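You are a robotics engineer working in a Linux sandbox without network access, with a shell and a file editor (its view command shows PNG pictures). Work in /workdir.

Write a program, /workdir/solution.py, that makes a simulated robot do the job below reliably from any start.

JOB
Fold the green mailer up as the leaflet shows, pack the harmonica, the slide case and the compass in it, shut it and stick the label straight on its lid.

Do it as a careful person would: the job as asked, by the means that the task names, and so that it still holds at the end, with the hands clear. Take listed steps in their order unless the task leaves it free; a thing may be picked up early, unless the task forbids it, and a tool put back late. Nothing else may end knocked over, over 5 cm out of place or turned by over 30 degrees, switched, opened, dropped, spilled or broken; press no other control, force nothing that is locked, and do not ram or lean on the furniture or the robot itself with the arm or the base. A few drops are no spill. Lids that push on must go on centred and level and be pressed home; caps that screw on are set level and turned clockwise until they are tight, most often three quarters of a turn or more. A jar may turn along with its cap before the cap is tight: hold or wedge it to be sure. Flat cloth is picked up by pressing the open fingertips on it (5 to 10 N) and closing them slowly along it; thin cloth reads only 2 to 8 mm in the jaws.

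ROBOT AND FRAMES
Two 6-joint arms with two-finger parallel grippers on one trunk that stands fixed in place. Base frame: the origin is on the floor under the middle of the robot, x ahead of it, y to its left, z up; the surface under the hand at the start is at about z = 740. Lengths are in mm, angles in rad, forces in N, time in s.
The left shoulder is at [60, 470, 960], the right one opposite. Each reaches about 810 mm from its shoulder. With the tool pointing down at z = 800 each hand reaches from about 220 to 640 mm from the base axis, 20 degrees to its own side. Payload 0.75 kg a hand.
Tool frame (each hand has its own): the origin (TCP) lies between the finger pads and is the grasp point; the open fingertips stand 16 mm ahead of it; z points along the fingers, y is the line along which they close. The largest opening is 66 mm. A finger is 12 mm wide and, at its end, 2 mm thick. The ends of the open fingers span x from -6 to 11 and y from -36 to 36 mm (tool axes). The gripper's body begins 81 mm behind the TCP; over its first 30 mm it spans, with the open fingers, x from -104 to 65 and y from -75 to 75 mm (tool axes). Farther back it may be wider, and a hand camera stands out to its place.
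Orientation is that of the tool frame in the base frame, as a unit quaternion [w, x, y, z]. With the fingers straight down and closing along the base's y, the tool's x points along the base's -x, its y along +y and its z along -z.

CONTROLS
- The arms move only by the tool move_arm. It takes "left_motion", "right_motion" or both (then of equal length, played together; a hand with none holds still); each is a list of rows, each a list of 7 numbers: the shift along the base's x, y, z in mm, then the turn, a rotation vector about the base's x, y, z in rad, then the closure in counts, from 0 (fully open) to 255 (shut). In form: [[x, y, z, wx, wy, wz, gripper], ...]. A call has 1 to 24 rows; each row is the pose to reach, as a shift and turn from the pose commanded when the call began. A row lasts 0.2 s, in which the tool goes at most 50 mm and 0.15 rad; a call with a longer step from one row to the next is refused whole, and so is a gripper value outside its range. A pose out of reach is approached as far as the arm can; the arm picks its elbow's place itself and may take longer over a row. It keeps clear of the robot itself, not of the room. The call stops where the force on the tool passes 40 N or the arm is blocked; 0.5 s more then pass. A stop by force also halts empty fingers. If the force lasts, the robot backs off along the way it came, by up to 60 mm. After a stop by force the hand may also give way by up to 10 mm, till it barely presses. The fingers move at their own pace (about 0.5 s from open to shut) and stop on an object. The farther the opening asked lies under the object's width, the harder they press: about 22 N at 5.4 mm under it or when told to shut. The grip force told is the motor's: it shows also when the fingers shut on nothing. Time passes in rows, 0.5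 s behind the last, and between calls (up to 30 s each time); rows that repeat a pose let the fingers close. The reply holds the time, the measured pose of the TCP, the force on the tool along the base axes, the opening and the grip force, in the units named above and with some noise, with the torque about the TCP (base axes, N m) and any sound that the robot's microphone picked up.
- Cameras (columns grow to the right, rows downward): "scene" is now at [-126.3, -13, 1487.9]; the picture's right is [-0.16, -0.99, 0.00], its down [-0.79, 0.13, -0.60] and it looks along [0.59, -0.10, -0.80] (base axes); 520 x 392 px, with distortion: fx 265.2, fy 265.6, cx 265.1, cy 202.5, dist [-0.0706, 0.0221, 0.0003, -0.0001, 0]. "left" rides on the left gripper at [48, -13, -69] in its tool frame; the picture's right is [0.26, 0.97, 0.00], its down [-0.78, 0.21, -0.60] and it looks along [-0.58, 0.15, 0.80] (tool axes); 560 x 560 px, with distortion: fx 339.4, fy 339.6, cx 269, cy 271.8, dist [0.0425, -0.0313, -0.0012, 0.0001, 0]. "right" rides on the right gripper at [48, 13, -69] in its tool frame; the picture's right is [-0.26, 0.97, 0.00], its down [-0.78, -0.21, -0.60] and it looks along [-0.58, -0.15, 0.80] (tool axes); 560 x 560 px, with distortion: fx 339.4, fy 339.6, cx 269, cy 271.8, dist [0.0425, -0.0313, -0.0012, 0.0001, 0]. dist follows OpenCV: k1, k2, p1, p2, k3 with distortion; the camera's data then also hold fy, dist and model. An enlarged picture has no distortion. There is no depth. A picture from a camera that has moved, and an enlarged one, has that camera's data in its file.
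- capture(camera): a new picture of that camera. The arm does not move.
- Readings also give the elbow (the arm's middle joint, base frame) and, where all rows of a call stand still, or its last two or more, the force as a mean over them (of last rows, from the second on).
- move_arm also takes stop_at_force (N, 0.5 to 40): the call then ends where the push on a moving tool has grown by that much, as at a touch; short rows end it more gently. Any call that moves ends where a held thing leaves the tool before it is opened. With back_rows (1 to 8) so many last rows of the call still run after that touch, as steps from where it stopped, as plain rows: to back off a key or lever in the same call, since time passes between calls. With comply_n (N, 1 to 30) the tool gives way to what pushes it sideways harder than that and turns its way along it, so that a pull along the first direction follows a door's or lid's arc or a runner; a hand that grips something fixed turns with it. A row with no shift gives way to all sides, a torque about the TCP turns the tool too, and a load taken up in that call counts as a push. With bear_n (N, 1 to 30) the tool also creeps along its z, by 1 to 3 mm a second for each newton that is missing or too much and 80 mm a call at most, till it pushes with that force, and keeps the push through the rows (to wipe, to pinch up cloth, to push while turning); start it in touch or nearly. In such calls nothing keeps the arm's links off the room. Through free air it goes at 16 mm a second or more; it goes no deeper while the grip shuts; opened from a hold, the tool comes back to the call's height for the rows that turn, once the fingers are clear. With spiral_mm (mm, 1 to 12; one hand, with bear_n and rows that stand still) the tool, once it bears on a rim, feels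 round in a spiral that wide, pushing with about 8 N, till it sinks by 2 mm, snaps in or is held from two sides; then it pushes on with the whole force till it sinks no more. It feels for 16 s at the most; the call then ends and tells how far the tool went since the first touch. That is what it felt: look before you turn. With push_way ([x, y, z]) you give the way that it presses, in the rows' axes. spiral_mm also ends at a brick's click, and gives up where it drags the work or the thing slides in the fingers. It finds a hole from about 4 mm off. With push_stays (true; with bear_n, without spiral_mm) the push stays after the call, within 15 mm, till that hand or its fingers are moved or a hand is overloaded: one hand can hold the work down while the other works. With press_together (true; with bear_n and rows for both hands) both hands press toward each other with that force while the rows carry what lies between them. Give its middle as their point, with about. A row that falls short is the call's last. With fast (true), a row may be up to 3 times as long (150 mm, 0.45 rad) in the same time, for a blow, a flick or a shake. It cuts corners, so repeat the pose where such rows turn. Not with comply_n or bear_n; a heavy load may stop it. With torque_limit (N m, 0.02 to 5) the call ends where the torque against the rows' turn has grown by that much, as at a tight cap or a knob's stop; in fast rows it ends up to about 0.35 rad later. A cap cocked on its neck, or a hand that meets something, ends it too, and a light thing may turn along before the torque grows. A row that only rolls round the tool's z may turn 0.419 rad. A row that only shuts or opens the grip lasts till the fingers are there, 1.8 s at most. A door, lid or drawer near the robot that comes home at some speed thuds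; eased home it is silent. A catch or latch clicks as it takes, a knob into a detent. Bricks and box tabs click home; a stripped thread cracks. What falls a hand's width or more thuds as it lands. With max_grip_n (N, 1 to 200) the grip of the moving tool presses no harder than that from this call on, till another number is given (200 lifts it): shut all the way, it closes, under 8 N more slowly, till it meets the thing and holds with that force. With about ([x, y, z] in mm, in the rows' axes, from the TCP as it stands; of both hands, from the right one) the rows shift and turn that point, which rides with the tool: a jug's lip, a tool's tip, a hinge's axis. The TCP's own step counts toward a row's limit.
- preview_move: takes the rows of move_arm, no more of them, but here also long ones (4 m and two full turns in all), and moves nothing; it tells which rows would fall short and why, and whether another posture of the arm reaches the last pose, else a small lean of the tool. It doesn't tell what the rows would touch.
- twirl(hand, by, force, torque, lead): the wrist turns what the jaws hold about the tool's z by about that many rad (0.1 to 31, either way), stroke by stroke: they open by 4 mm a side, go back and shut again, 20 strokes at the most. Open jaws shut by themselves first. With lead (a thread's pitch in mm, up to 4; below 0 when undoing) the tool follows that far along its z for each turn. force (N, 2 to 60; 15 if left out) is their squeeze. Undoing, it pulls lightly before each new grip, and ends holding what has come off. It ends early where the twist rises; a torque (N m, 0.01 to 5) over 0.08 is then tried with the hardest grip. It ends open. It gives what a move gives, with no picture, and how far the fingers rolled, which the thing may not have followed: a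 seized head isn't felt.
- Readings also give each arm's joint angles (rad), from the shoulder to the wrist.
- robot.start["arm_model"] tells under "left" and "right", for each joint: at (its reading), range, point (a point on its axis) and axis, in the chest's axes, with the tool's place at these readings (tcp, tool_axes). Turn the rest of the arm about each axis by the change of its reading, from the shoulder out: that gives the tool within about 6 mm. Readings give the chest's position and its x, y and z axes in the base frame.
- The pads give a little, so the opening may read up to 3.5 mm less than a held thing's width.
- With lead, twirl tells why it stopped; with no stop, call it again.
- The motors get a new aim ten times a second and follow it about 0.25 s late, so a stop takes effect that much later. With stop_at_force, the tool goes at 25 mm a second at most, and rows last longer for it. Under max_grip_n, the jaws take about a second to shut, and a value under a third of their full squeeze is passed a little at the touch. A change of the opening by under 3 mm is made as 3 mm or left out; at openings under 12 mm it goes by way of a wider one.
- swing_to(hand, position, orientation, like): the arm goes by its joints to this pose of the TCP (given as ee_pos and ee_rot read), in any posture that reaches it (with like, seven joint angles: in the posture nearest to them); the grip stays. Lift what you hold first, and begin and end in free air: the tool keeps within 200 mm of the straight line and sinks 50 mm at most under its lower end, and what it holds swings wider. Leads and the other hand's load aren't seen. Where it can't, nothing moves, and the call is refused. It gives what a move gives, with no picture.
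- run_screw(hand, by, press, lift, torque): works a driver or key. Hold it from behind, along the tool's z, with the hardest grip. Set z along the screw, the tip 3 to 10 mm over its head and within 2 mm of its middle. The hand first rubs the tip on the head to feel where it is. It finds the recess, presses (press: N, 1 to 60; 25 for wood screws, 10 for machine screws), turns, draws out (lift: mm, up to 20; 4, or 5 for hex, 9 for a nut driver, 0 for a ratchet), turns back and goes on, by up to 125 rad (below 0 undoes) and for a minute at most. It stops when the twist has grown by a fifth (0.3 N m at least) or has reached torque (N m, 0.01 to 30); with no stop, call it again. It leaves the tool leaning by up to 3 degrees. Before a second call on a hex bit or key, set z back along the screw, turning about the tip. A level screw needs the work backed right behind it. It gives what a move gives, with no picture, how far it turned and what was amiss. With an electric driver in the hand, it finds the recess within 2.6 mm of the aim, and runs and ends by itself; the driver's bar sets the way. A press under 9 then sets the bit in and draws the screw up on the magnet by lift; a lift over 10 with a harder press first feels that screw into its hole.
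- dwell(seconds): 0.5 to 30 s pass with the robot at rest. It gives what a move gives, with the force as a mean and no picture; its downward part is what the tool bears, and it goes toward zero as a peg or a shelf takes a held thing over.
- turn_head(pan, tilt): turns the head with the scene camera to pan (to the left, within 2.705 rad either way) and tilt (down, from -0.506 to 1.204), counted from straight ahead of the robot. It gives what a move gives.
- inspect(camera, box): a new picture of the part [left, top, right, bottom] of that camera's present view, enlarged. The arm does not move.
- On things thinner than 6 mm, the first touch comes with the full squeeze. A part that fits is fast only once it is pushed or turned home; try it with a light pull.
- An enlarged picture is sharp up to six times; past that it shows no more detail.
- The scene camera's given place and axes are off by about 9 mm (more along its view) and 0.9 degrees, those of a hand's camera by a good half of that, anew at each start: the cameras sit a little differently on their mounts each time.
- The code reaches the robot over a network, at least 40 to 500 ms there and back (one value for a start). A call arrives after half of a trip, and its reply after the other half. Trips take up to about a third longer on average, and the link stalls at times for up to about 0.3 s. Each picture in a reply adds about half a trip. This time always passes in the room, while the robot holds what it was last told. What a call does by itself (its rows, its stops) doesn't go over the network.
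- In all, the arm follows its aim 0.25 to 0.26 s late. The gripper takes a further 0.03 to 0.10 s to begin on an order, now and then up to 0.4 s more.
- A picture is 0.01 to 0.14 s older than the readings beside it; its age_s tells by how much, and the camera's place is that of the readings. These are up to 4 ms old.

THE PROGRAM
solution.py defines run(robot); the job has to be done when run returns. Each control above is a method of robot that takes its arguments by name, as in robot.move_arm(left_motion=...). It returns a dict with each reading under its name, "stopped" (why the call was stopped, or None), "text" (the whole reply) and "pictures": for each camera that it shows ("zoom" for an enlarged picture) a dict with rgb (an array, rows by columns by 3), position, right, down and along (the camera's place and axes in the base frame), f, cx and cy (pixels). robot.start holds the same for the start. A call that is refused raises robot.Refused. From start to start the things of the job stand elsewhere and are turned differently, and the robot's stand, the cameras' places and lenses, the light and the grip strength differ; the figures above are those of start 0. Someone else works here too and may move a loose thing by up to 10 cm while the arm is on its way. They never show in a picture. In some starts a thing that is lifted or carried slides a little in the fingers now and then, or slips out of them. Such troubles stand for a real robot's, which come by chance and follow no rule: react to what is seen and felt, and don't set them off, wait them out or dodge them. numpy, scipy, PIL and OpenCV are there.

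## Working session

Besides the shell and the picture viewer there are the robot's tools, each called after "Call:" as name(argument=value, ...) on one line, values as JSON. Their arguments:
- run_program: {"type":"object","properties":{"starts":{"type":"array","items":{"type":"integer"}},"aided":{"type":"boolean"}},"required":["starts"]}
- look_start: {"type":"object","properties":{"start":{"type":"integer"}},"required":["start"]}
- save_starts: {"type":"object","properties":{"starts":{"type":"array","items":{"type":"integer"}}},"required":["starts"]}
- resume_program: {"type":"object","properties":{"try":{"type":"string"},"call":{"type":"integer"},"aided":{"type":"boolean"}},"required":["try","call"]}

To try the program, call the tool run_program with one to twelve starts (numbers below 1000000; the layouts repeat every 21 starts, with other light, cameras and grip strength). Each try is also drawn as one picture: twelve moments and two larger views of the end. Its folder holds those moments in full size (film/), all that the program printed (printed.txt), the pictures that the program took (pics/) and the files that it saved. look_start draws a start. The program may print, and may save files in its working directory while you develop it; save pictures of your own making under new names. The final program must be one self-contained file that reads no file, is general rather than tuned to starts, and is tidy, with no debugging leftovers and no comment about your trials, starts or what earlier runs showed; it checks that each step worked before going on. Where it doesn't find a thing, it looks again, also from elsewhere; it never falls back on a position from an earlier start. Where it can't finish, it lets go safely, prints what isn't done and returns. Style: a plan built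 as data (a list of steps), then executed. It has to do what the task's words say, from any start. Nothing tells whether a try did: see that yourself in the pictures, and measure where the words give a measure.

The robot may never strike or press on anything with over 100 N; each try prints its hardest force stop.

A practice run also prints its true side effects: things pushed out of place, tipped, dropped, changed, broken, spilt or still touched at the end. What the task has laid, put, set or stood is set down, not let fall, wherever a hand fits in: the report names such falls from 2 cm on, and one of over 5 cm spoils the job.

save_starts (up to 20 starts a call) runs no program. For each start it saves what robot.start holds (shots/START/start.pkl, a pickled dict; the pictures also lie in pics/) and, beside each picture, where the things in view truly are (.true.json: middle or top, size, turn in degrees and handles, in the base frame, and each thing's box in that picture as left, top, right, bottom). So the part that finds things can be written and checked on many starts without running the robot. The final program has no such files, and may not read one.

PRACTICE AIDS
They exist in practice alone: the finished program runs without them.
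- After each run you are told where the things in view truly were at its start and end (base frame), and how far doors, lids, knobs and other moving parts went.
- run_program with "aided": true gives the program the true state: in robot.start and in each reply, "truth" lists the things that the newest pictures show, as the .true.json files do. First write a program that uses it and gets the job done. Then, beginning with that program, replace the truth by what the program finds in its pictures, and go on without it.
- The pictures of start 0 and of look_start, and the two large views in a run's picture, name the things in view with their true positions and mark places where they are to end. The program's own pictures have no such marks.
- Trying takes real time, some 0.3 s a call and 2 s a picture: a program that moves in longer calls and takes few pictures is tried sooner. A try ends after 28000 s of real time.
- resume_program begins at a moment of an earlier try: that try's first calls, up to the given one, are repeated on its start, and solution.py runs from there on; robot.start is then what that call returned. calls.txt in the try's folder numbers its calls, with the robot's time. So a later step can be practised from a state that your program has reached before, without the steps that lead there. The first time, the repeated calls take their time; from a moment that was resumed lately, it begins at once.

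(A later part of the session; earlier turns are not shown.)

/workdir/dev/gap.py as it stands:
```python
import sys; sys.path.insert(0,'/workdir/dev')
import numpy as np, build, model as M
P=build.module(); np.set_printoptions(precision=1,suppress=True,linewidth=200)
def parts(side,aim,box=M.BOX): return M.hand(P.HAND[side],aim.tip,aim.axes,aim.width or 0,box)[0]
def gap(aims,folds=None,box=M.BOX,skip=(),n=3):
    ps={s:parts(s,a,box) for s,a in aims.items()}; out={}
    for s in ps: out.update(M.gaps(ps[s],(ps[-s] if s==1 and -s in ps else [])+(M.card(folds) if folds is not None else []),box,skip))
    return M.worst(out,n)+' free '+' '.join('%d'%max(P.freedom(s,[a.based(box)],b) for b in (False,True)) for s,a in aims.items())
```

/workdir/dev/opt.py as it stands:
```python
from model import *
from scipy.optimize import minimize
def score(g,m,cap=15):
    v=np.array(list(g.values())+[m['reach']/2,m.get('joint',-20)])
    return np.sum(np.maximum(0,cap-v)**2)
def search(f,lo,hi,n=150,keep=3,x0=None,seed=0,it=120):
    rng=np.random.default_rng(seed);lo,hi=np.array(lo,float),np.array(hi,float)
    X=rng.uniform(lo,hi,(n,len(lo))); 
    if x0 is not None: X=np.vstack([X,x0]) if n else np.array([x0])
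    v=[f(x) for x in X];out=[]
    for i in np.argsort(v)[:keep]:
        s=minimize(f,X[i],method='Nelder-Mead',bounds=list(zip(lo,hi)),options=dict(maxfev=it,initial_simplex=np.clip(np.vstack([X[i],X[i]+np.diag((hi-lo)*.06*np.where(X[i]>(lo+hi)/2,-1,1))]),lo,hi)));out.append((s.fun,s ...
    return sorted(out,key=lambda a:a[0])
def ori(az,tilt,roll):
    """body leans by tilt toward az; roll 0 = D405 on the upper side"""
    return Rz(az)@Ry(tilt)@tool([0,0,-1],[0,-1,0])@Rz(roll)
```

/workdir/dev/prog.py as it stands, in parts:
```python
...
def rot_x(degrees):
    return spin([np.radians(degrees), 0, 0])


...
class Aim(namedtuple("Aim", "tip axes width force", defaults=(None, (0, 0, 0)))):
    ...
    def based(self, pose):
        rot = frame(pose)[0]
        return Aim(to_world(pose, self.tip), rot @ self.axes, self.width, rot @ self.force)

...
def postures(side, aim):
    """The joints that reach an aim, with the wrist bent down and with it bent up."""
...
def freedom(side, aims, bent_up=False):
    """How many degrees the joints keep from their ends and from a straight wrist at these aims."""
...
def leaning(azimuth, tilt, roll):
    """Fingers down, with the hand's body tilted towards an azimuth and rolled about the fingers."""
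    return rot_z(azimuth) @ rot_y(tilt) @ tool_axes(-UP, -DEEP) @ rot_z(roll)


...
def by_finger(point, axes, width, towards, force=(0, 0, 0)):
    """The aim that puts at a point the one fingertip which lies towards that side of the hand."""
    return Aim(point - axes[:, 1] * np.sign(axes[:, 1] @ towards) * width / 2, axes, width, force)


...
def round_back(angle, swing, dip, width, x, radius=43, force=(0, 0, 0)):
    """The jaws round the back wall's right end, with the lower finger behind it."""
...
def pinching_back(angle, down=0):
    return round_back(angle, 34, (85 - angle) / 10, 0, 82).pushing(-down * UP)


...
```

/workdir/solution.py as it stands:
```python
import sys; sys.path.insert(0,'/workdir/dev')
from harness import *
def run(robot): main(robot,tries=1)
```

```bash
cd /workdir; sed -n 1,282p dev/steps.py | cut -c1-260 | grep -nE "^def |^[A-Z]+=" | head -80; sed -n 283,500p dev/steps.py
```

```text
4:Z=np.array([0,0,1.])
5:def cnt(w): return None if w is None else int(round(255*(1-min(w,66)/66)))
6:def wp(g,p,R,w=None,F=(0,0,0)): return (W(g,*p),BR(g)@R,cnt(w),BR(g)@np.array(F,float))
7:def mv(g,h,*way,**kw): return g.go({h:[wp(g,*w) for w in way]},**kw)
8:def fly(g,h,p,R,flip=False): return g.swing(h,W(g,*p),BR(g)@R,flip)
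9:def here(g,h): return B(g,g.goal[h][0]),BR(g).T@g.goal[h][1]
10:def shift(g,h,d,w=None,**kw):
12:def wait(g,t): g.note(g.robot.dwell(seconds=t),'dwell')
13:def say(g,tag,*hs):
15:def park(g,h):
17:def hold(g,h,xy,R,force=20,high=90):
21:def unhold(g,h,high=90):
23:def brace(g,h,F): p,R=here(g,h); mv(g,h,(p,R,0,F))
24:def see(g,h):
27:def spat(out,lean,flip=1):
30:def low(R): return -R[:,1]*np.sign(R[2,1])
31:def edgelift(g,h,hinge,out,r,top,R,push=6,need=1,high=70):
40:def front(g):
48:def corner(th,al,be,w,grip=None,x=86,r=43,F=(0,0,0),dz=0,lag=0):
52:def back(g):
63:def back2(g):
75:def peek(g,tag=''):
77:def drag(g,pose,pts=((-125,-10),(125,-10)),force=8):
88:M=np.diag([-1.,1,1]); MT=np.diag([1.,-1,1])
89:def side(s,p,R,w=None,F=(0,0,0)):
91:def hands(s): return ('right','left') if s>0 else ('left','right')
92:def holdin(g,s,force=14):
94:def ear(g,s,sy,top=137):
102:def ears(g,s):
104:def raise_side(g,s):
116:def roll(g,s):
126:def ang(g,k):
129:def upright(g,s,sy,e0=79,a0=79):
137:def side2(g,s):
156:def prefold(g,s):
163:def U(s,x,z,lam,w,F=(0,0,0),y=-8,grip=None,outer=False):
165:def side3(g,s):
177:def sweep(g,s):
189:def roll2(g,s):
200:def V(s,x,z,lam,w,F=(0,0,0),y=0,grip=None,outer=False,fw=10):
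202:def roll3(g,s):
214:def EP(s,z,w,F=0,x=-88):
216:def roll4(g,s):
226:def roll5(g,s):
233:def grab(g,s,z=42):
240:def carry(g,h,pose,F=(0,0,-2)):
245:def sweep2(g,s):
261:def roll6(g,s):
274:def refold(g,s):
280:def mv2(g,h,*way,**kw):
def pry(g,h,hinge,out,r,top,R,push=12,need=1,high=70,dwell=4):
    o=np.array([*out,0.]); c=np.r_[hinge,1.4]; f=R[:,1]*np.sign(R[:,1]@o)*33; side=6*abs(R[2,0])
    def P(th,dr=0,fr=0,ft=0,dn=-1,dz=0):
        t=np.radians(th); e=o*np.cos(t)+Z*np.sin(t); n=Z*np.cos(t)-o*np.sin(t)
        return (c+(r+dr)*e+Z*(dz+side)+dn*n-f,R,66,-fr*e+ft*n)
    fly(g,h,*P(0,8,dz=high)[:2]); mv(g,h,P(0,8,dz=high*.7),P(0,8,dz=6),v=25)
    mv(g,h,P(0,8),P(0,8,0,-5),v=2.5); say(g,'table',h)
    mv2(g,h,P(0,6,2,-4),P(0,0,push,-4),v=2.5); say(g,'edge',h)
    mv2(g,h,*[P(t,0,np.interp(t,(0,40),(push,push*.75)),need) for t in np.linspace(0,top,int(top/8)+1)],v=5); say(g,'lift',h); peek(g)
    wait(g,dwell)
    mv2(g,h,P(top*.7,0,4),P(top*.5,4),P(top*.4,14),v=10); peek(g,'pried')
def sweep3(g,s):
    h=hands(s)[0]
    def O(ro,ph,d=64.3,dn=-1,fr=0,ft=0,lam=10,w=66,dz=0):
        a,t=np.radians([ro,ro+ph]); e=np.array([np.cos(t),0,np.sin(t)]); n=np.array([-np.sin(t),0,np.cos(t)])
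        p=np.array([98.2+58*np.cos(a),0,1.4+58*np.sin(a)+dz])+d*e+dn*n
        return V(s,p[0],p[2],lam,w,-fr*e+ft*n,y=0,outer=True,fw=np.interp(ro,(15,60),(0,12)))
    pry(g,h,(s*159.6,0),(s,0),61,70,O(0,0)[1])
    mv(g,h,O(0,20,76,dz=-10),O(0,24,65,dz=-9),v=8)
    mv2(g,h,O(2,30,62,fr=3,ft=1,dz=-8),O(8,36,61,fr=3,ft=2,dz=-7),O(15,40,60,-2,2,2,dz=-5),v=5); peek(g,'15/40')
    mv2(g,h,O(22,45,59,-2,2,2,dz=-3),O(30,52,58,-2,1,2,12,55),O(39,58,57,-2,0,2,14,45),v=6); peek(g,'39/58')
    mv2(g,h,O(48,64,56,-2,0,2,16,35),O(62,72,55,-2,0,2,20,25),O(76,76,55,-2,0,2,25,20),v=7); peek(g,'76/76'); say(g,'',h); wait(g,8)
    if ang(g,'rl'[s<0]+'o')<30: raise RuntimeError('not lifted')
    mv(g,h,O(60,60,55,-3,0,0,25,20),O(42,42,55,-5,0,0,25,20),O(36,30,55,-20,0,0,25,20),v=14); peek(g,'off')
def both(g,ways,**kw): return g.go({h:[wp(g,*w) for w in way] for h,way in ways.items()},**kw)
def SA(s,z,lam,w,F=(0,0,0),x=101): return U(s,x,z,lam,w,F,y=14,outer=True)
def straddle(g,s):
    h,o=hands(s); I=(-2,0,0)
    def P(x,z,lam,w,F=I): return U(s,x,z,lam,w,F,y=14)
    fly(g,h,*P(225,130,54,0)[:2]); sync(g)
    mv(g,h,P(220,110,54,64,(0,0,0)),P(205,68,54,64,(0,0,0)),v=20)
    mv2(g,h,P(165,70,55,66),P(135,78,56,66),P(105,82,57,66),v=9); peek(g,'b')
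    mv2(g,h,SA(s,27,60,66,I),v=6); peek(g,'c')
    mv2(g,h,SA(s,25,62,52,I),SA(s,23,62,38,I),SA(s,23,62,38,(-2,0,-8)),v=4); peek(g,'d'); say(g,'',h)
def SB(s,th,F=0,dn=3.5,d=46,y=-12):
    t=np.radians(th); e=np.array([-np.cos(t),0,-np.sin(t)]); n=np.array([-np.sin(t),0,np.cos(t)])
    return side(s,np.array([92,y,61.5])+d*e+dn*n,Rx(8)@spat((1,0),-29,1),0,-F*n)
def tuck(g,s):
    h,o=hands(s)
    fly(g,o,*SB(s,0,dn=70)[:2]); peek(g); sync(g)
    mv(g,o,SB(s,0,dn=20),SB(s,10),v=15); mv(g,o,SB(s,30,1),SB(s,45,2),SB(s,60,2),v=6); peek(g,'60'); say(g,'',o,h)
    both(g,{o:[SB(s,68,4),SB(s,80,10),SB(s,90,14)],h:[SA(s,24,62,42,(-4,0,0)),SA(s,24,62,44,(-9,0,0)),SA(s,24,62,44,(-13,0,0))]},v=3); peek(g,'90'); say(g,'',o,h)
    for F in (6,12,18,24,30):
        r=both(g,{o:[SB(s,90,7)],h:[SA(s,23,62,38,(-7,0,-F))]},v=3,hold=1); say(g,'press %d'%F,o,h); peek(g)
        if 'click' in r['text']: break
def SA(s,z,lam,w,F=(0,0,0),x=101): return U(s,x,z,lam,w,F,y=0,outer=True)
def straddle(g,s):
    h,o=hands(s); I=(-2,0,0)
    def P(x,z,lam,w,F=I): return U(s,x,z,lam,w,F,y=0)
    fly(g,h,*P(225,130,54,0)[:2]); sync(g)
    mv(g,h,P(220,110,54,64,(0,0,0)),P(205,68,54,64,(0,0,0)),v=20)
    mv2(g,h,P(165,70,55,66),P(135,78,56,66),P(105,82,57,66),v=9); peek(g,'b')
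    mv2(g,h,SA(s,27,60,66,I),v=6); peek(g,'c')
    mv2(g,h,SA(s,25,60,52,I),SA(s,23,60,42,I),v=4); peek(g,'d'); wait(g,8)
    mv2(g,h,SA(s,40,60,42,I),SA(s,54,60,22,I),v=4); peek(g,'e'); say(g,'',h)
    clamp(g,s)
def clamp(g,s):
    h,o=hands(s)
    mv2(g,h,SA(s,58,60,13,(-4,0,0)),SA(s,55,60,10,(-4,0,-10)),v=4); peek(g,'f'); say(g,'',h)
def SB(s,th,F=0,dn=3.5,d=46,y=0,down=0):
    t=np.radians(th); e=np.array([-np.cos(t),0,-np.sin(t)]); n=np.array([-np.sin(t),0,np.cos(t)])
    c=[np.interp(th,(40,90),(96,92)),y,np.interp(th,(40,90),(65,62))]
    return side(s,np.array(c)+d*e+dn*n,Rx(12)@spat((1,0),-29,1),0,-F*n-Z*down)
def tuck(g,s):
    h,o=hands(s)
    fly(g,o,*SB(s,0,dn=70)[:2]); peek(g); sync(g)
    mv(g,o,SB(s,-10,dn=20),SB(s,0),v=15); mv(g,o,SB(s,15,1),SB(s,30,1),SB(s,45,2),v=6); peek(g,'45'); say(g,'',o,h)
    for th,F in ((60,3),(75,5),(90,8)):
        both(g,{o:[SB(s,th,F)],h:[SA(s,53,60,10,(-3-F*.8,0,-10))]},v=3); peek(g,str(th)); say(g,'',o,h)
    for F in (16,22,28,33):
        r=both(g,{o:[SB(s,90,8,d=48,down=6)],h:[SA(s,51,60,10,(-9,0,-F))]},v=3,hold=1); say(g,'press %d'%F,o,h); peek(g)
        if 'click' in r['text']: break
def WP(s,a,e=34,dn=-4,d=(0,0,0),F=0):
    az=-16+32*(150-a)/160; n=frames({'B':90,'rw':a})['rw'][0][:,2]
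    return side(s,on({'B':90,'rw':a},'rw',87+e,160,dn)+d,ori(az,55,0),0,F*n-F*.5*frames({'B':90,'rw':a})['rw'][0][:,0]*(a<60))
def wing(g,s,top=150):
    h=hands(s)[0]
    fly(g,h,*WP(s,-10,45,-14,(110,-20,60))[:2]); mv(g,h,WP(s,-10,45,-14,(40,0,30)),WP(s,-10,36,-14),v=25)
    for k in range(3):
        mv2(g,h,*[WP(s,a,F=3) for a in np.linspace(k*top/3,(k+1)*top/3,4)],v=9); peek(g,'wing'); say(g,'',h)
    wait(g,16)
    mv(g,h,*[WP(s,a) for a in np.linspace(top,90,4)],WP(s,80,34,-14),WP(s,80,34,-14,(55,0,40)),v=14); peek(g,'wing done')
def margin(g,h,p,R):
    q,d=ik(h,p-R@TIP,R)
    return -99 if q is None else min(np.degrees(np.minimum(q[0]-LO,HI-q[0]).min()),(595-d)/2)
def pack(g,name,p,R0,tilt,tilt0,width,turns):
    h='right'; g.zoom('scene',[270,110,470,260]); t=g.T[name]; c=np.array([*t['centre'][:2],748+6.]); Rp=Rx(tilt)@R0
    Rs=[Rz(t['yaw']+a)@Rx(tilt0)@R0 for a in turns]; R=max(Rs,key=lambda R:min(margin(g,h,c+Z*z,R) for z in (0,90)))
    g.swing(h,c+Z*110,R); g.go({h:[(c+Z*80,R,0),(c+Z*30,R,0)]},v=25); g.settle([h]); g.go({h:(c,R,0)},v=10); g.settle([h])
    g.go({h:(c,R,255)},hold=3,max_grip_n=12); say(g,'pick',h)
    g.go({h:(c+Z*130,R,255)},v=25); p=np.array(p,float); up=-Rp[:,2]
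    fly(g,h,p+up*125+[230,0,20],Rp); mv(g,h,(p+up*125,Rp),v=40); mv(g,h,(p+up*15,Rp),v=15); g.settle([h]); peek(g); mv(g,h,(p,Rp),v=5); say(g,'down',h)
    mv(g,h,(p,Rp,width+6),hold=2); mv(g,h,(p+up*125,Rp),v=20); mv(g,h,(p+up*125+[230,0,20],Rp),v=40); peek(g); print(name,B(g,g.T[name]['centre']),g.T[name]['yaw'],g.T[name]['tilt'])
RH=tool([0,0,-1],[0,-1,0]); RC=spat((1,0),0,1)
def packall(g):
    pack(g,'harmonica',(0,30,16),RH,30,0,27,(0,180))
    pack(g,'slide case',(-30,-12,10),RC,10,10,54,(0,90,180,270))
    pack(g,'compass',(34,-12,10),RC,10,10,50,range(0,360,30))
RT=Rx(12)@spat((1,0),0,1)
def hold2(g,h,xy=(0,-6),F=22):
    s=-SIDE[h]; R=side(s,Z,RT)[1]; p=np.r_[xy,4]
    mv(g,h,(p+[0,-45,130],R,66),(p+[0,-2,10],R),v=25); mv(g,h,(p,R),(p,R,66,-Z*F),v=3)
def unhold2(g,h):
    s=-SIDE[h]; p,R=here(g,h); mv(g,h,(p,R),(p+[0,-45,130],R),(np.array([s*250,-70,170]),R),v=35)
def enter2(g,h):
    s=-SIDE[h]; R=side(s,Z,RT)[1]; fly(g,h,(s*270,-70,170),R)
def FP(ph,w,L=0,r=14,F=0):
    Rw,t=frames({'B':90,'L':L,'T':ph})['T']
    return (Rw@[0,224.5+r,1.4]+t,Rw@Rx(-90)@RH,w,-Z*F)
def flap(g,top=112):
    h='right'; p,R,*_=FP(0,40)
    fly(g,h,(270,-40,270),R); mv(g,h,(p+Z*75,R,40),v=40); mv(g,h,FP(0,40),v=15); g.settle([h]); peek(g,'over')
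    mv(g,h,FP(0,0),hold=4,max_grip_n=22); say(g,'pinch',h); mv(g,h,FP(0,0,F=6))
    for k in range(3): mv(g,h,*[FP(a,0,F=6) for a in np.linspace(k*top/3,(k+1)*top/3,4)],v=6,w=.06); peek(g,'flap'); say(g,'',h)
    wait(g,16); mv(g,h,*[FP(a,0,F=4) for a in np.linspace(top,70,5)],FP(68,0),v=6,w=.08); mv(g,h,FP(68,24),hold=1)
    mv(g,h,FP(68,24,r=70),v=20); peek(g,'flap done')
def VH(L,ph,a=25,r=28,gap=0,tilt=None,w=None,F=0):
    A={'B':90,'L':L,'T':ph}; b=on(A,'L',0,224.5-a,-1.4-gap); f=on(A,'T',0,224.5+r,-1.4)
    if tilt is None: tilt=np.degrees(np.arctan2(b[2]-f[2],b[1]-f[1])); w=np.linalg.norm(b-f)
    R=Rx(tilt)@RH; u=Rx(tilt)@[0,1,0]
    return (b-u*w/2,R,w,R[:,2]*F)
def pin(g,s,F=10):
    h=hands(s)[0]
    fly(g,h,*SA(s,150,60,10,x=230)[:2]); mv(g,h,SA(s,80,60,10,x=125),SA(s,60,60,10,x=104),v=20); g.settle([h]); mv(g,h,SA(s,55,60,10,x=99),SA(s,52,60,10,(0,0,-F),x=99),v=3); say(g,'pin',h)
def shut(g):
    h='right'; p,R,*_=VH(0,60,gap=6,tilt=0,w=66)
    mv(g,h,(p+[0,-60,110],R,66),(p+Z*80,R,66),v=30); mv(g,h,(p,R),v=15)
    mv(g,h,*[VH(L,60,tilt=0,w=66) for L in np.linspace(0,40,5)],v=8); peek(g,'40'); say(g,'',h)
    mv(g,h,VH(44,62,r=36),VH(46,80,r=32,F=2),v=5); peek(g,'80'); say(g,'',h)
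    mv(g,h,VH(48,100,r=30,F=3),VH(50,115,F=3),v=4); peek(g,'115'); say(g,'',h)
    mv(g,h,VH(60,115,F=3),VH(70,112,F=3),v=4); peek(g,'in'); say(g,'',h)
    mv(g,h,VH(73,105,tilt=35,w=55),VH(76,100,tilt=10,w=66),v=5); peek(g,'76'); say(g,'',h)
    mv(g,h,VH(90,90,tilt=10,w=66),VH(90,90,tilt=10,w=66,F=10),v=4); peek(g,'shut'); say(g,'',h); wait(g,15)
    shift(g,h,Z*70,v=10); peek(g,'free'); wait(g,10); peek(g)
def shut(g):
    h='right'
    def G(L,ph,D,**kw): return (*VH(L,ph,**kw)[:3],-Z*D)
    p,R,*_=G(0,60,0,a=-45,gap=3,tilt=0,w=38)
    mv(g,h,(p+[0,-60,30],R,38),(p+Z*20,R,38),v=30); mv(g,h,(p,R),v=15); g.settle([h])
    mv(g,h,G(2,60,2,a=-20,gap=3,tilt=0,w=38),G(5,60,5,a=0,gap=3,tilt=0,w=42),v=6); peek(g,'level'); say(g,'',h)
    mv(g,h,G(10,60,8,a=20,gap=2,tilt=0,w=42),v=6); peek(g,'down'); say(g,'',h)
    mv(g,h,G(13,118,9,a=22,r=34),v=3); peek(g,'grip'); say(g,'',h)
    for Ls in ((20,28),(36,44),(52,60),(68,)):
        mv(g,h,*[G(L,118,np.interp(L,(13,50),(9,5)),a=22,r=34) for L in Ls],v=6,w=.06); peek(g,str(Ls[-1])); say(g,'',h)
    mv(g,h,G(71,105,4,tilt=35,w=55,a=22),G(74,100,4,tilt=10,w=66,a=22),v=5); peek(g,'74'); say(g,'',h)
    mv(g,h,G(90,90,4,tilt=10,w=66,a=22),G(90,90,12,tilt=10,w=66,a=22),v=4); peek(g,'shut'); say(g,'',h); wait(g,15)
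    shift(g,h,Z*70,v=10); peek(g,'free'); wait(g,10); peek(g)
def LP(y,z,w,th=58,az=-12,F=(0,0,0),grip=None,x=0):
    a=np.radians(az); R=Rx(-th)@tool([np.sin(a),np.cos(a),0],[0,0,1])
    return (np.array([x,y,z])+R[:,1]*w/2,R,w if grip is None else grip,F)
def lsay(g,tag):
    g.cap('left'); t=g.T['label']; print(g.n,tag,B(g,t['centre']),t['yaw'],t['tilt'],t['size'],t['foot_top_z'],'| w%.0f/%.0f e%s'%(g.r['left_width'],g.r['left_grasp_force'],BR(g).T@g.err('left')))
def takelabel(g):
    h='left'; t=g.T['label']; box=g.box; g.box=np.r_[t['centre'][:2],np.radians(t['yaw'])]+g.shift
    fly(g,h,*LP(-55,150,50)[:2]); mv(g,h,LP(-55,120,50),LP(-52,62,50),v=20); g.settle([h]); lsay(g,'before')
    mv(g,h,LP(-32,62,50),v=5); lsay(g,'under'); mv(g,h,LP(-30,71,50),LP(-27,78,46),v=4); lsay(g,'lifted'); g.look(W(g,0,0,75),110)
    mv(g,h,LP(-27,78,20),LP(-27,78,0),v=3,hold=4,max_grip_n=20); lsay(g,'shut')
    mv(g,h,LP(-32,100,0),v=5); lsay(g,'peel'); mv(g,h,LP(-32,150,0),v=6); lsay(g,'up'); g.look(W(g,0,0,110),130)
    g.box=box
def movebox(g,pose):
    h='right'; R=spat((1,0),0,-1)@np.eye(3); R=Ry(0)@RH; R=Ry(20)@RH
    mv(g,h,((60,0,160),R,66),((2,0,70),R),v=30); mv(g,h,((0,0,60),R),((0,0,60),R,66,(0,0,-14)),v=3); carry(g,h,pose,(0,0,-14))
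    mv(g,h,((0,0,60),R),((2,0,75),R),((130,20,150),R),v=25); peek(g,'moved'); sync(g)
RP=Ry(42)@RH
def dab(g,h,x,y,F=6,w=0,R=RP):
    mv(g,h,((x+3,y,72),R,w),((x,y,62),R,w),v=8); mv(g,h,((x,y,61),R,w,(0,0,-F)),((x,y,61),R,w,(0,0,-F)),v=3,hold=2); mv(g,h,((x+3,y,72),R,w),v=8)
def laylabel(g,az=-12):
    h='left'; th=42; d=65.5; top=58.5
    def P(a,dz=0,slack=0,w=0,dy=0): return LP(38-(d-slack)*np.cos(np.radians(a))+dy,top+(d-slack)*np.sin(np.radians(a))+dz,w,th,az)
    fly(g,h,*P(th,70)[:2]); mv(g,h,P(th,12),v=12); g.settle([h]); lsay(g,'over'); g.look(W(g,0,0,70),130)
    mv(g,h,P(th,-2),v=4); lsay(g,'touch'); mv(g,h,P(34),P(26,0,.5),v=4); lsay(g,'26'); mv(g,h,P(18,0,1),P(9,0,1.5),v=4); lsay(g,'9'); g.look(W(g,0,0,70),130)
    mv(g,'right',((60,40,110),RP,0),v=25)
    for y in (32,16): dab(g,'right',0,y)
    lsay(g,'dabbed'); mv(g,'right',((3,16,62),RP,0),((0,12,61),RP,0,(0,0,-6)),v=4)
    mv(g,h,P(9,0,1.5,14),v=3,hold=2); lsay(g,'open'); mv(g,h,P(9,0,1.5,14,-10),v=2); lsay(g,'-10'); mv(g,h,P(9,0,1.5,14,-30),v=3); lsay(g,'-30'); mv(g,h,P(9,60,1.5,14,-50),v=15); g.look(W(g,0,0,70),130)
    park(g,h)
    for y in (0,-12,-24,-33): dab(g,'right',0,y)
    mv(g,'right',((160,0,150),RP),v=30); peek(g); g.look(W(g,0,0,60),100); print(g.T['label'])
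```

```bash
cd /workdir; sed -n '4,30p;88,93p;163,164p;200,201p;214,215p;274,282p' dev/steps.py; ls runs | tail -20; ls runs/018_start11 | head; cat runs/018_start11/solution.py 2>/dev/null | head -60
```

```text
Z=np.array([0,0,1.])
def cnt(w): return None if w is None else int(round(255*(1-min(w,66)/66)))
def wp(g,p,R,w=None,F=(0,0,0)): return (W(g,*p),BR(g)@R,cnt(w),BR(g)@np.array(F,float))
def mv(g,h,*way,**kw): return g.go({h:[wp(g,*w) for w in way]},**kw)
def fly(g,h,p,R,flip=False): return g.swing(h,W(g,*p),BR(g)@R,flip)
def here(g,h): return B(g,g.goal[h][0]),BR(g).T@g.goal[h][1]
def shift(g,h,d,w=None,**kw):
    p,R=here(g,h); return mv(g,h,(p+d,R,w),**kw)
def wait(g,t): g.note(g.robot.dwell(seconds=t),'dwell')
def say(g,tag,*hs):
    print(g.n,tag,g.angles(),*['| %s w%.0f/%.0f e%s f%s'%(h[0],g.r[h+'_width'],g.r[h+'_grasp_force'],BR(g).T@g.err(h),(BR(g).T@g.r[h+'_ft_force']).round().astype(int)) for h in hs])
def park(g,h):
    s=-SIDE[h]; fly(g,h,(s*260,-20,200),ori(90-90*s,25,0))
def hold(g,h,xy,R,force=20,high=90):
    p=np.r_[xy,2.8+6*abs(R[2,0])+2*abs(R[2,1])]
    fly(g,h,p+Z*high,R); mv(g,h,(p+Z*high*.7,R,0),(p+Z*6,R),v=25)
    mv(g,h,(p,R),(p,R,0,-Z*force),v=3)
def unhold(g,h,high=90):
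    p,R=here(g,h); mv(g,h,(p,R),(p+Z*high,R),v=25)
def brace(g,h,F): p,R=here(g,h); mv(g,h,(p,R,0,F))
def see(g,h):
    c=g.cap(h); f=fitcam(c,g.box,rads=(12,6,3,3))
    if f is not None: print('cam err deg',np.degrees(f['d'][:3]),'mm',f['d'][3:],'at tip',BR(g).T@(rv(f['d'][:3])@(g.tip(h)[0]-c['position'])+c['position']+f['d'][3:]-g.tip(h)[0]))
def spat(out,lean,flip=1):
    """open gripper leaning outward, lower finger as a spatula, D405 to the back"""
    out=np.array([*out,0.]); t=np.radians(lean); return tool(-out*np.sin(t)-Z*np.cos(t),out*np.sign(out[0])*flip)
def low(R): return -R[:,1]*np.sign(R[2,1])
M=np.diag([-1.,1,1]); MT=np.diag([1.,-1,1])
def side(s,p,R,w=None,F=(0,0,0)):
    return (np.array(p,float),R,w,np.array(F,float)) if s>0 else (M@p,M@R@MT,w,M@F)
def hands(s): return ('right','left') if s>0 else ('left','right')
def holdin(g,s,force=14):
    p,R,*_=side(s,(-24,9,0),ori(240,20,148)); hold(g,hands(s)[1],p[:2],R,force,110)
def U(s,x,z,lam,w,F=(0,0,0),y=-8,grip=None,outer=False):
    R=spat((1,0),lam,-1); u=R@[0,1,0]*np.sign(R[0,1]); return side(s,np.array([x,y,z])+u*w/2*(-1 if outer else 1),R,w if grip is None else grip,F)
def V(s,x,z,lam,w,F=(0,0,0),y=0,grip=None,outer=False,fw=10):
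    R=Rx(fw)@spat((1,0),lam,1); u=R@[0,1,0]*np.sign(R[0,1]); return side(s,np.array([x,y,z])+u*w/2*(-1 if outer else 1),R,w if grip is None else grip,F)
def EP(s,z,w,F=0,x=-88):
    return side(s,(x,0,z),ori(180,65,0),w,(0,0,-F))
def refold(g,s):
    h=hands(s)[0]
    def P(x,z,w,F=0): return side(s,(x,0,z),ori(0,65,0),w,(-F,0,0))
    fly(g,h,*P(150,110,0)[:2]); mv(g,h,P(145,80,54),P(135,30,54),v=25)
    mv(g,h,P(100,29,50,2),P(75,28,50,3),P(54,28,55,3),v=7); peek(g,'refold'); say(g,'',h); wait(g,16)
    mv(g,h,P(80,29,52),P(115,30,50),P(150,90,50),v=14); peek(g,'refolded')
def mv2(g,h,*way,**kw):
    o=HANDS[h=='left']; p,R=here(g,o); Fz=g.F[o][2]
    return g.go({h:[wp(g,*w) for w in way],o:[wp(g,p,R,None,(-.8*w[3][0],-.8*w[3][1],Fz)) for w in way]},**kw)
070_start11
071_start0
071_start17
071_start3
071_start6
072_start0
072_start11
072_start3
072_start6
073_start11
074_start0
074_start11
074_start13
074_start6
075_start0
075_start11
075_start13
076_start0
076_start11
076_start6
calls.txt
film
film.png
log.pkl
pics
printed.txt
solution.py
import sys; sys.path.insert(0,'/workdir/dev')
from core import *
def run(robot):
    g=Rig(robot); g.restore('/workdir/runs/013_start11/state_drag.pkl'); sync(g)
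    def rp(tag):
        p,R=g.tip(h); w=g.r[h+'_width']/2
        print(g.n,tag,g.T['front wall']['now'],g.T['green mailer']['centre'][:2],g.T['green mailer']['tilt'],'w',2*w,g.r[h+'_grasp_force'],B(g,p+R@[0,w,0])[1:],B(g,p-R@[0,w,0])[1:],g.r[h+'_ft_force'][2])
    try:
        g.go({'left':(W(g,-200,0,120),g.goal['left'][1]),'right':(W(g,130,0,90),g.goal['right'][1])})
        h='right'; X=45
        def P(y,z,tilt,w,grip=None,F=0):
            R=lean(g,h,90,tilt,-90); return (W(g,X,y,z)+R@[0,w/2,0],R,grip if grip is not None else int(255*(1-w/66)),[0,0,-F])
        g.go({h:[P(-52,50,-2.5,66),P(-52,9,-2.5,66)]}); g.settle([h])
        g.go({h:[P(-52,4,-2.5,66),P(-52,4,-2.5,66,0,20)]},v=2.5)
        g.go({h:P(-52,4,-2.5,63,55,20)},hold=4,max_grip_n=11); rp('nip')
        g.go({h:P(-52,4,32,61,55,20)},w=.06); rp('t32')
        g.go({h:P(-52,4,14,61,55,8)},w=.06); rp('t14')
        g.go({h:P(-52,4,14,61,0,8)},hold=1); rp('open'); sync(g)
        g.go({h:P(-51,4,-2,66,0,12)},w=.06); rp('back')
        for w,t in ((56,0),(50,0),(40,0),(25,0),(10,0),(4,0),(4,10),(4,20),(4,28)):
            g.go({h:P(-51,4,t,w,None,15)},w=.06,v=3); rp('w%d t%d'%(w,t))
        g.look(W(g,0,-50),160)
        g.go({h:P(-51,4,5,4,None,5)},w=.06); rp('ret')
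        g.go({h:P(-41,8,0,30)},v=5); rp('open')
        g.go({h:P(-41,90,0,30)}); rp('off')
        g.note(robot.dwell(seconds=20),'dwell'); rp('wait')
    finally: g.save()
```

```bash
cd /workdir; for r in 017 018 020; do echo == $r; cat runs/${r}_start11/printed.txt | cut -c1-220 | head -50; done
```

```text
== 017
down 0.0 [392.0, -4.0] 0 w 65.6 0.0 [-119.     0.6] [-53.4   3.3] 0.12
nip 0.1 [390.0, -4.0] 0 w 59.7 11.7 [-115.7    0.8] [-56.    3.4] -0.63
t10 13.0 [390.0, -4.0] 0 w 59.1 11.9 [-114.2   13.6] [-56.    3.6] -0.83
t15 18.3 [390.0, -4.0] 0 w 59.1 11.2 [-113.3   18.9] [-56.2   3.6] -0.85
t20 22.9 [390.0, -4.0] 0 w 57.5 12.1 [-111.2   23.1] [-57.1   3.6] -0.77
t25 27.1 [390.0, -4.0] 0 w 54.8 11.9 [-109.5   27.1] [-59.7   4.1] -0.73
  [55] right hand out of reach, approached as far as the arm can: row 1 (row 1: the arm can't take that pose from this posture; short by 0.0 mm and 0.052 rad)
Traceback (most recent call last):
  File "solution.py", line 20, in run
    g.go({h:P(-52,4,t,63,0,18)},hold=2); rp('open')
    ~~~~^^^^^^^^^^^^^^^^^^^^^^^^^^^^^^^
  File "/workdir/dev/core.py", line 115, in go
    return s.follow(P,**kw)
           ~~~~~~~~^^^^^^^^
  File "/workdir/dev/core.py", line 102, in follow
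    return s.send(C,**kw)
           ~~~~~~^^^^^^^^
  File "/workdir/dev/core.py", line 87, in send
    if short: raise RuntimeError('short')
              ^^^^^^^^^^^^^^^^^^^^^^^^^^^
RuntimeError: short
== 018
49 nip 0.2 [392.0, -4.0] 0 w 59.4 9.4 [-114.4    0.9] [-55.    3.3] 25.7
50 t32 34.1 [392.0, -4.0] 0 w 54.5 7.5 [-103.8   33.2] [-57.6   4.3] 22.6
51 t14 12.7 [394.0, -4.0] 0 w 51.0 0.0 [-108.3   16.9] [-58.8   4.5] 3.2
52 open 12.5 [396.0, -4.0] 0 w 65.6 0.1 [-116.3   19.5] [-52.6   3.7] 2.7
53 back 12.5 [396.0, -4.0] 0 w 65.3 0.0 [-121.5    1.3] [-56.2   3.2] 9.3
54 w56 t0 12.5 [397.0, -3.0] 0 w 57.2 0.0 [-113.3    3.3] [-56.1   3. ] 21.3
55 w50 t0 13.3 [398.0, -2.0] 0 w 54.8 7.4 [-109.9    3.6] [-55.1   3.1] 20.7
56 w40 t0 14.3 [402.0, -1.0] 0 w 53.2 9.7 [-105.8    4.2] [-52.6   3.6] 22.1
57 w25 t0 15.1 [408.0, 1.0] 0 w 51.6 9.5 [-99.    4.8] [-47.4   4.2] 22.5
58 w10 t0 15.6 [415.0, 3.0] 0 w 50.5 9.5 [-92.2   5.1] [-41.7   4.3] 21.1
59 w4 t0 15.7 [419.0, 3.0] 0 w 49.7 9.9 [-87.9   4.9] [-38.3   4.5] 21.9
60 w4 t10 25.3 [419.0, 3.0] 0 w 49.7 9.7 [-86.5  13.9] [-37.6   5.2] 23.4
61 w4 t20 35.0 [419.0, 4.0] 0 w 49.7 10.0 [-83.3  22.6] [-36.5   5.9] 24.9
62 w4 t28 42.6 [419.0, 4.0] 0 w 49.7 9.9 [-79.9  29.5] [-35.8   6.6] 29.3
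64 ret 21.9 [426.0, 3.0] 0 w 45.6 8.0 [-80.1  10.9] [-34.7   6.9] 4.3
65 open 22.8 [431.0, 2.0] 0 w 32.9 4.5 [-73.2  12. ] [-40.3  12.1] 0.0
66 off 18.9 [431.0, 1.0] 0 w 31.1 0.1 [-71.4  91.8] [-40.3  92. ] -3.2
67 wait 18.9 [431.0, 1.0] 0 w 31.1 0.0 [-69.7  99.2] [-38.6  99.6] -1.2
== 020
72 in 18.9 [431.0, 1.0] -90.0 0 [-115.9    7.4] [-113.    8.] [-3.6  2.1]
73 45 47.9 [431.0, 1.0] -90.0 0 [-94.   34.3] [-96.8  37.5] [-4.3 -6.5]
74 to 60 65.2 [431.0, 1.0] -90.0 0 [-79.3  43.9] [-84.  43.] [-6.6 -3.2]
75 rel 33.1 [431.0, 1.0] -90.0 0 [-103.8   23.3] [-103.1   24.9] [0.1 2.3]
76 to 90 90.7 [431.0, 1.0] -90.0 0 [-57.   51.7] [-59.5  51.3] [-9.5  0. ]
77 held 94.9 [430.0, 1.0] -90.0 0 [-53.2  52.1] [-59.4  51.3] [-4.9  0.7]
78 rel 54.9 [430.0, 2.0] -90.0 0 [-99.6  32. ] [-98.3  32.5] [1.5 2.7]
79 to 110 113.1 [430.0, 2.0] -90.0 0 [-38.1  49.4] [-42.2  49.4] [-9.  2.]
80 rel 60.2 [430.0, 2.0] -90.0 0 [-92.   37.3] [-92.3  39.5] [ 2.2 -0.3]
81 to 130 132.1 [430.0, 2.0] -90.0 0 [-24.6  40.7] [-26.6  41.7] [-7.1  4.3]
82 rel 69.1 [430.0, 2.0] -90.0 0 [-85.   44.7] [-85.1  44.9] [ 5.2 -3.6]
83 wait 69.1 [430.0, 2.0] -90.0 0 [-86.   48.5] [-85.1  44.8] [ 2.1 -1.4]
```

```bash
cd /workdir; cat > dev/fb.py <<'E'
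from gap import *
aims=[*P.UNDER_BACK_EAR,P.round_back(65,10,16,45,96),P.pinching_back(85),P.pinching_back(110),P.pinching_back(130),P.pinching_back(146)]
for box in ((410,0,-84),(410,0,-90),(410,0,-96),(350,0,-90),(350,60,-90),(350,-60,-90)):
    b=np.array([box[0],box[1],np.radians(box[2])])
    for bu in (False,True):
        try:
            J=np.degrees(np.unwrap(np.array([P.postures(1,a.based(b))[bu] for a in aims]),axis=0))
            print(box,bu,'j3',J[:,3].round(),'j4',J[:,4].round(),'j5',J[:,5].round(),'el',J[:,2].min().round())
        except Exception as e: print(box,bu,e)
E
cd dev; python3 fb.py; grep -n "joint 6\|short" ../runs/076_start0/trace.txt | cut -c1-300 | head
```

```text
(410, 0, -84) False j3 [ 68.  72.  74. 106.  71.  91. 113. 122.] j4 [67. 63. 61. 61. 57. 45. 43. 45.] j5 [ -25.  -33.  -33. -125. -114. -154. -188. -203.] el 75.0
(410, 0, -84) True j3 [-112. -108. -106.  -74. -109.  -89.  -67.  -58.] j4 [-67. -63. -61. -61. -57. -45. -43. -45.] j5 [155. 147. 147.  55.  66.  26.  -8. -23.] el 75.0
(410, 0, -90) False j3 [ 73.  79.  81. 116.  78. 102. 125. 135.] j4 [61. 57. 56. 60. 51. 41. 41. 44.] j5 [ -29.  -38.  -40. -131. -118. -160. -195. -210.] el 87.0
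(410, 0, -90) True j3 [-107. -101.  -99.  -64. -102.  -78.  -55.  -45.] j4 [-61. -57. -56. -60. -51. -41. -41. -44.] j5 [151. 142. 140.  49.  62.  20. -15. -30.] el 87.0
(410, 0, -96) False j3 [ 79.  88.  90. 126.  87. 115. 139. 148.] j4 [55. 52. 51. 59. 46. 38. 40. 44.] j5 [ -33.  -45.  -46. -138. -123. -168. -203. -217.] el 96.0
(410, 0, -96) True j3 [-101.  -92.  -90.  -54.  -93.  -65.  -41.  -32.] j4 [-55. -52. -51. -59. -46. -38. -40. -44.] j5 [147. 135. 134.  42.  57.  12. -23. -37.] el 96.0
(350, 0, -90) False j3 [ 79.  87.  90. 124.  88. 115. 138. 147.] j4 [57. 55. 54. 62. 48. 41. 44. 48.] j5 [ -37.  -49.  -51. -141. -129. -172. -206. -219.] el 102.0
(350, 0, -90) True j3 [-101.  -93.  -90.  -56.  -92.  -65.  -42.  -33.] j4 [-57. -55. -54. -62. -48. -41. -44. -48.] j5 [143. 131. 129.  39.  51.   8. -26. -39.] el 102.0
(350, 60, -90) False j3 [ 81.  90.  92. 130.  88. 117. 143. 152.] j4 [52. 50. 49. 57. 44. 35. 38. 41.] j5 [ -32.  -44.  -46. -138. -121. -167. -203. -217.] el 94.0
(350, 60, -90) True j3 [-99. -90. -88. -50. -92. -63. -37. -28.] j4 [-52. -50. -49. -57. -44. -35. -38. -41.] j5 [148. 136. 134.  42.  59.  13. -23. -37.] el 94.0
(350, -60, -90) False j3 [ 74.  82.  85. 117.  85. 111. 131. 140.] j4 [62. 59. 58. 67. 52. 46. 50. 54.] j5 [ -40.  -52.  -55. -144. -134. -176. -208. -221.] el 107.0
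(350, -60, -90) True j3 [-106.  -98.  -95.  -63.  -95.  -69.  -49.  -40.] j4 [-62. -59. -58. -67. -52. -46. -50. -54.] j5 [140. 128. 125.  36.  46.   4. -28. -41.] el 107.0
118:187 340 raise_back:1350  |r [84 36 38] e[ 2.5 15.2 12.8] f[0 5 2] w2/22 right hand out of reach, approached as far as the arm can: row 14 (row 14: joint 6 at its end (1 is at the shoulder); short by 10.0 mm and 0.07 rad)
```

```bash
cd /workdir; grep -n "def lean" -A6 dev/core.py; cat > dev/fb.py <<'E'
from gap import *
def nip(tilt,roll,w=61): return P.by_finger(np.array([45,-52,4.]),P.rot_x(-tilt)@P.leaning(0,0,roll),w,P.DEEP)
for box in ((410,0,-90),(380,0,-90),(380,-40,-90),(380,-80,-90),(350,0,-90),(380,60,-90)):
    b=np.array([box[0],box[1],np.radians(box[2])])
    print(box,[[round(P.freedom(1,[nip(t,roll).based(b) for t in (-2.5,15,T)],bu)) for T in (28,32,36)] for roll in (0,180) for bu in (False,True)])
E
cd dev; python3 fb.py; sed -n 40,47p steps.py
```

```text
228:def lean(g,h,az,tilt,yaxis):
229-    """tool whose body leans by tilt toward azimuth az (box frame, 0=+x, 90=+y); tool y nearest to azimuth yaxis"""
230-    a,t,y=np.radians([az,tilt,yaxis])
231-    z=-np.array([np.cos(a)*np.sin(t),np.sin(a)*np.sin(t),np.cos(t)])
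232-    return BR(g)@tool(z,[np.cos(y),np.sin(y),0])
233-
234-def B(g,P):
(410, 0, -90) [[11, 7, 3], [-3, -3, -3], [11, 8, 5], [-3, -3, -3]]
(380, 0, -90) [[15, 12, 10], [-2, -2, -2], [16, 13, 11], [-2, -2, -2]]
(380, -40, -90) [[21, 19, 16], [-2, -2, -2], [22, 19, 17], [-2, -2, -2]]
(380, -80, -90) [[26, 24, 21], [-2, -2, -2], [26, 24, 22], [-2, -2, -2]]
(350, 0, -90) [[19, 17, 14], [-2, -2, -2], [18, 17, 15], [-2, -2, -2]]
(380, 60, -90) [[1, -6, -90], [-3, -6, -90], [2, -3, -90], [-3, -3, -90]]
def front(g):
    h='right'; R=Ry(10)@Rx(5)@ori(0,0,180)
    hold(g,'left',(-3,19),ori(148,38,150),18); brace(g,'left',(0,-5,-18)); sync(g)
    P=edgelift(g,h,(30,-56.5),(0,-1),58.8,40,R,push=11,need=3)
    brace(g,'left',(0,-2,-18))
    mv(g,h,P(48,-1,4,4,-3),*[P(t,-8,0,4,-3) for t in np.linspace(60,138,9)],v=8); say(g,'top',h); wait(g,18); say(g,'held',h)
    mv(g,h,*[P(t,-6,dn=-3) for t in np.linspace(130,70,5)],v=10); shift(g,h,Z*50); say(g,'rel',h)
    unhold(g,'left')
```

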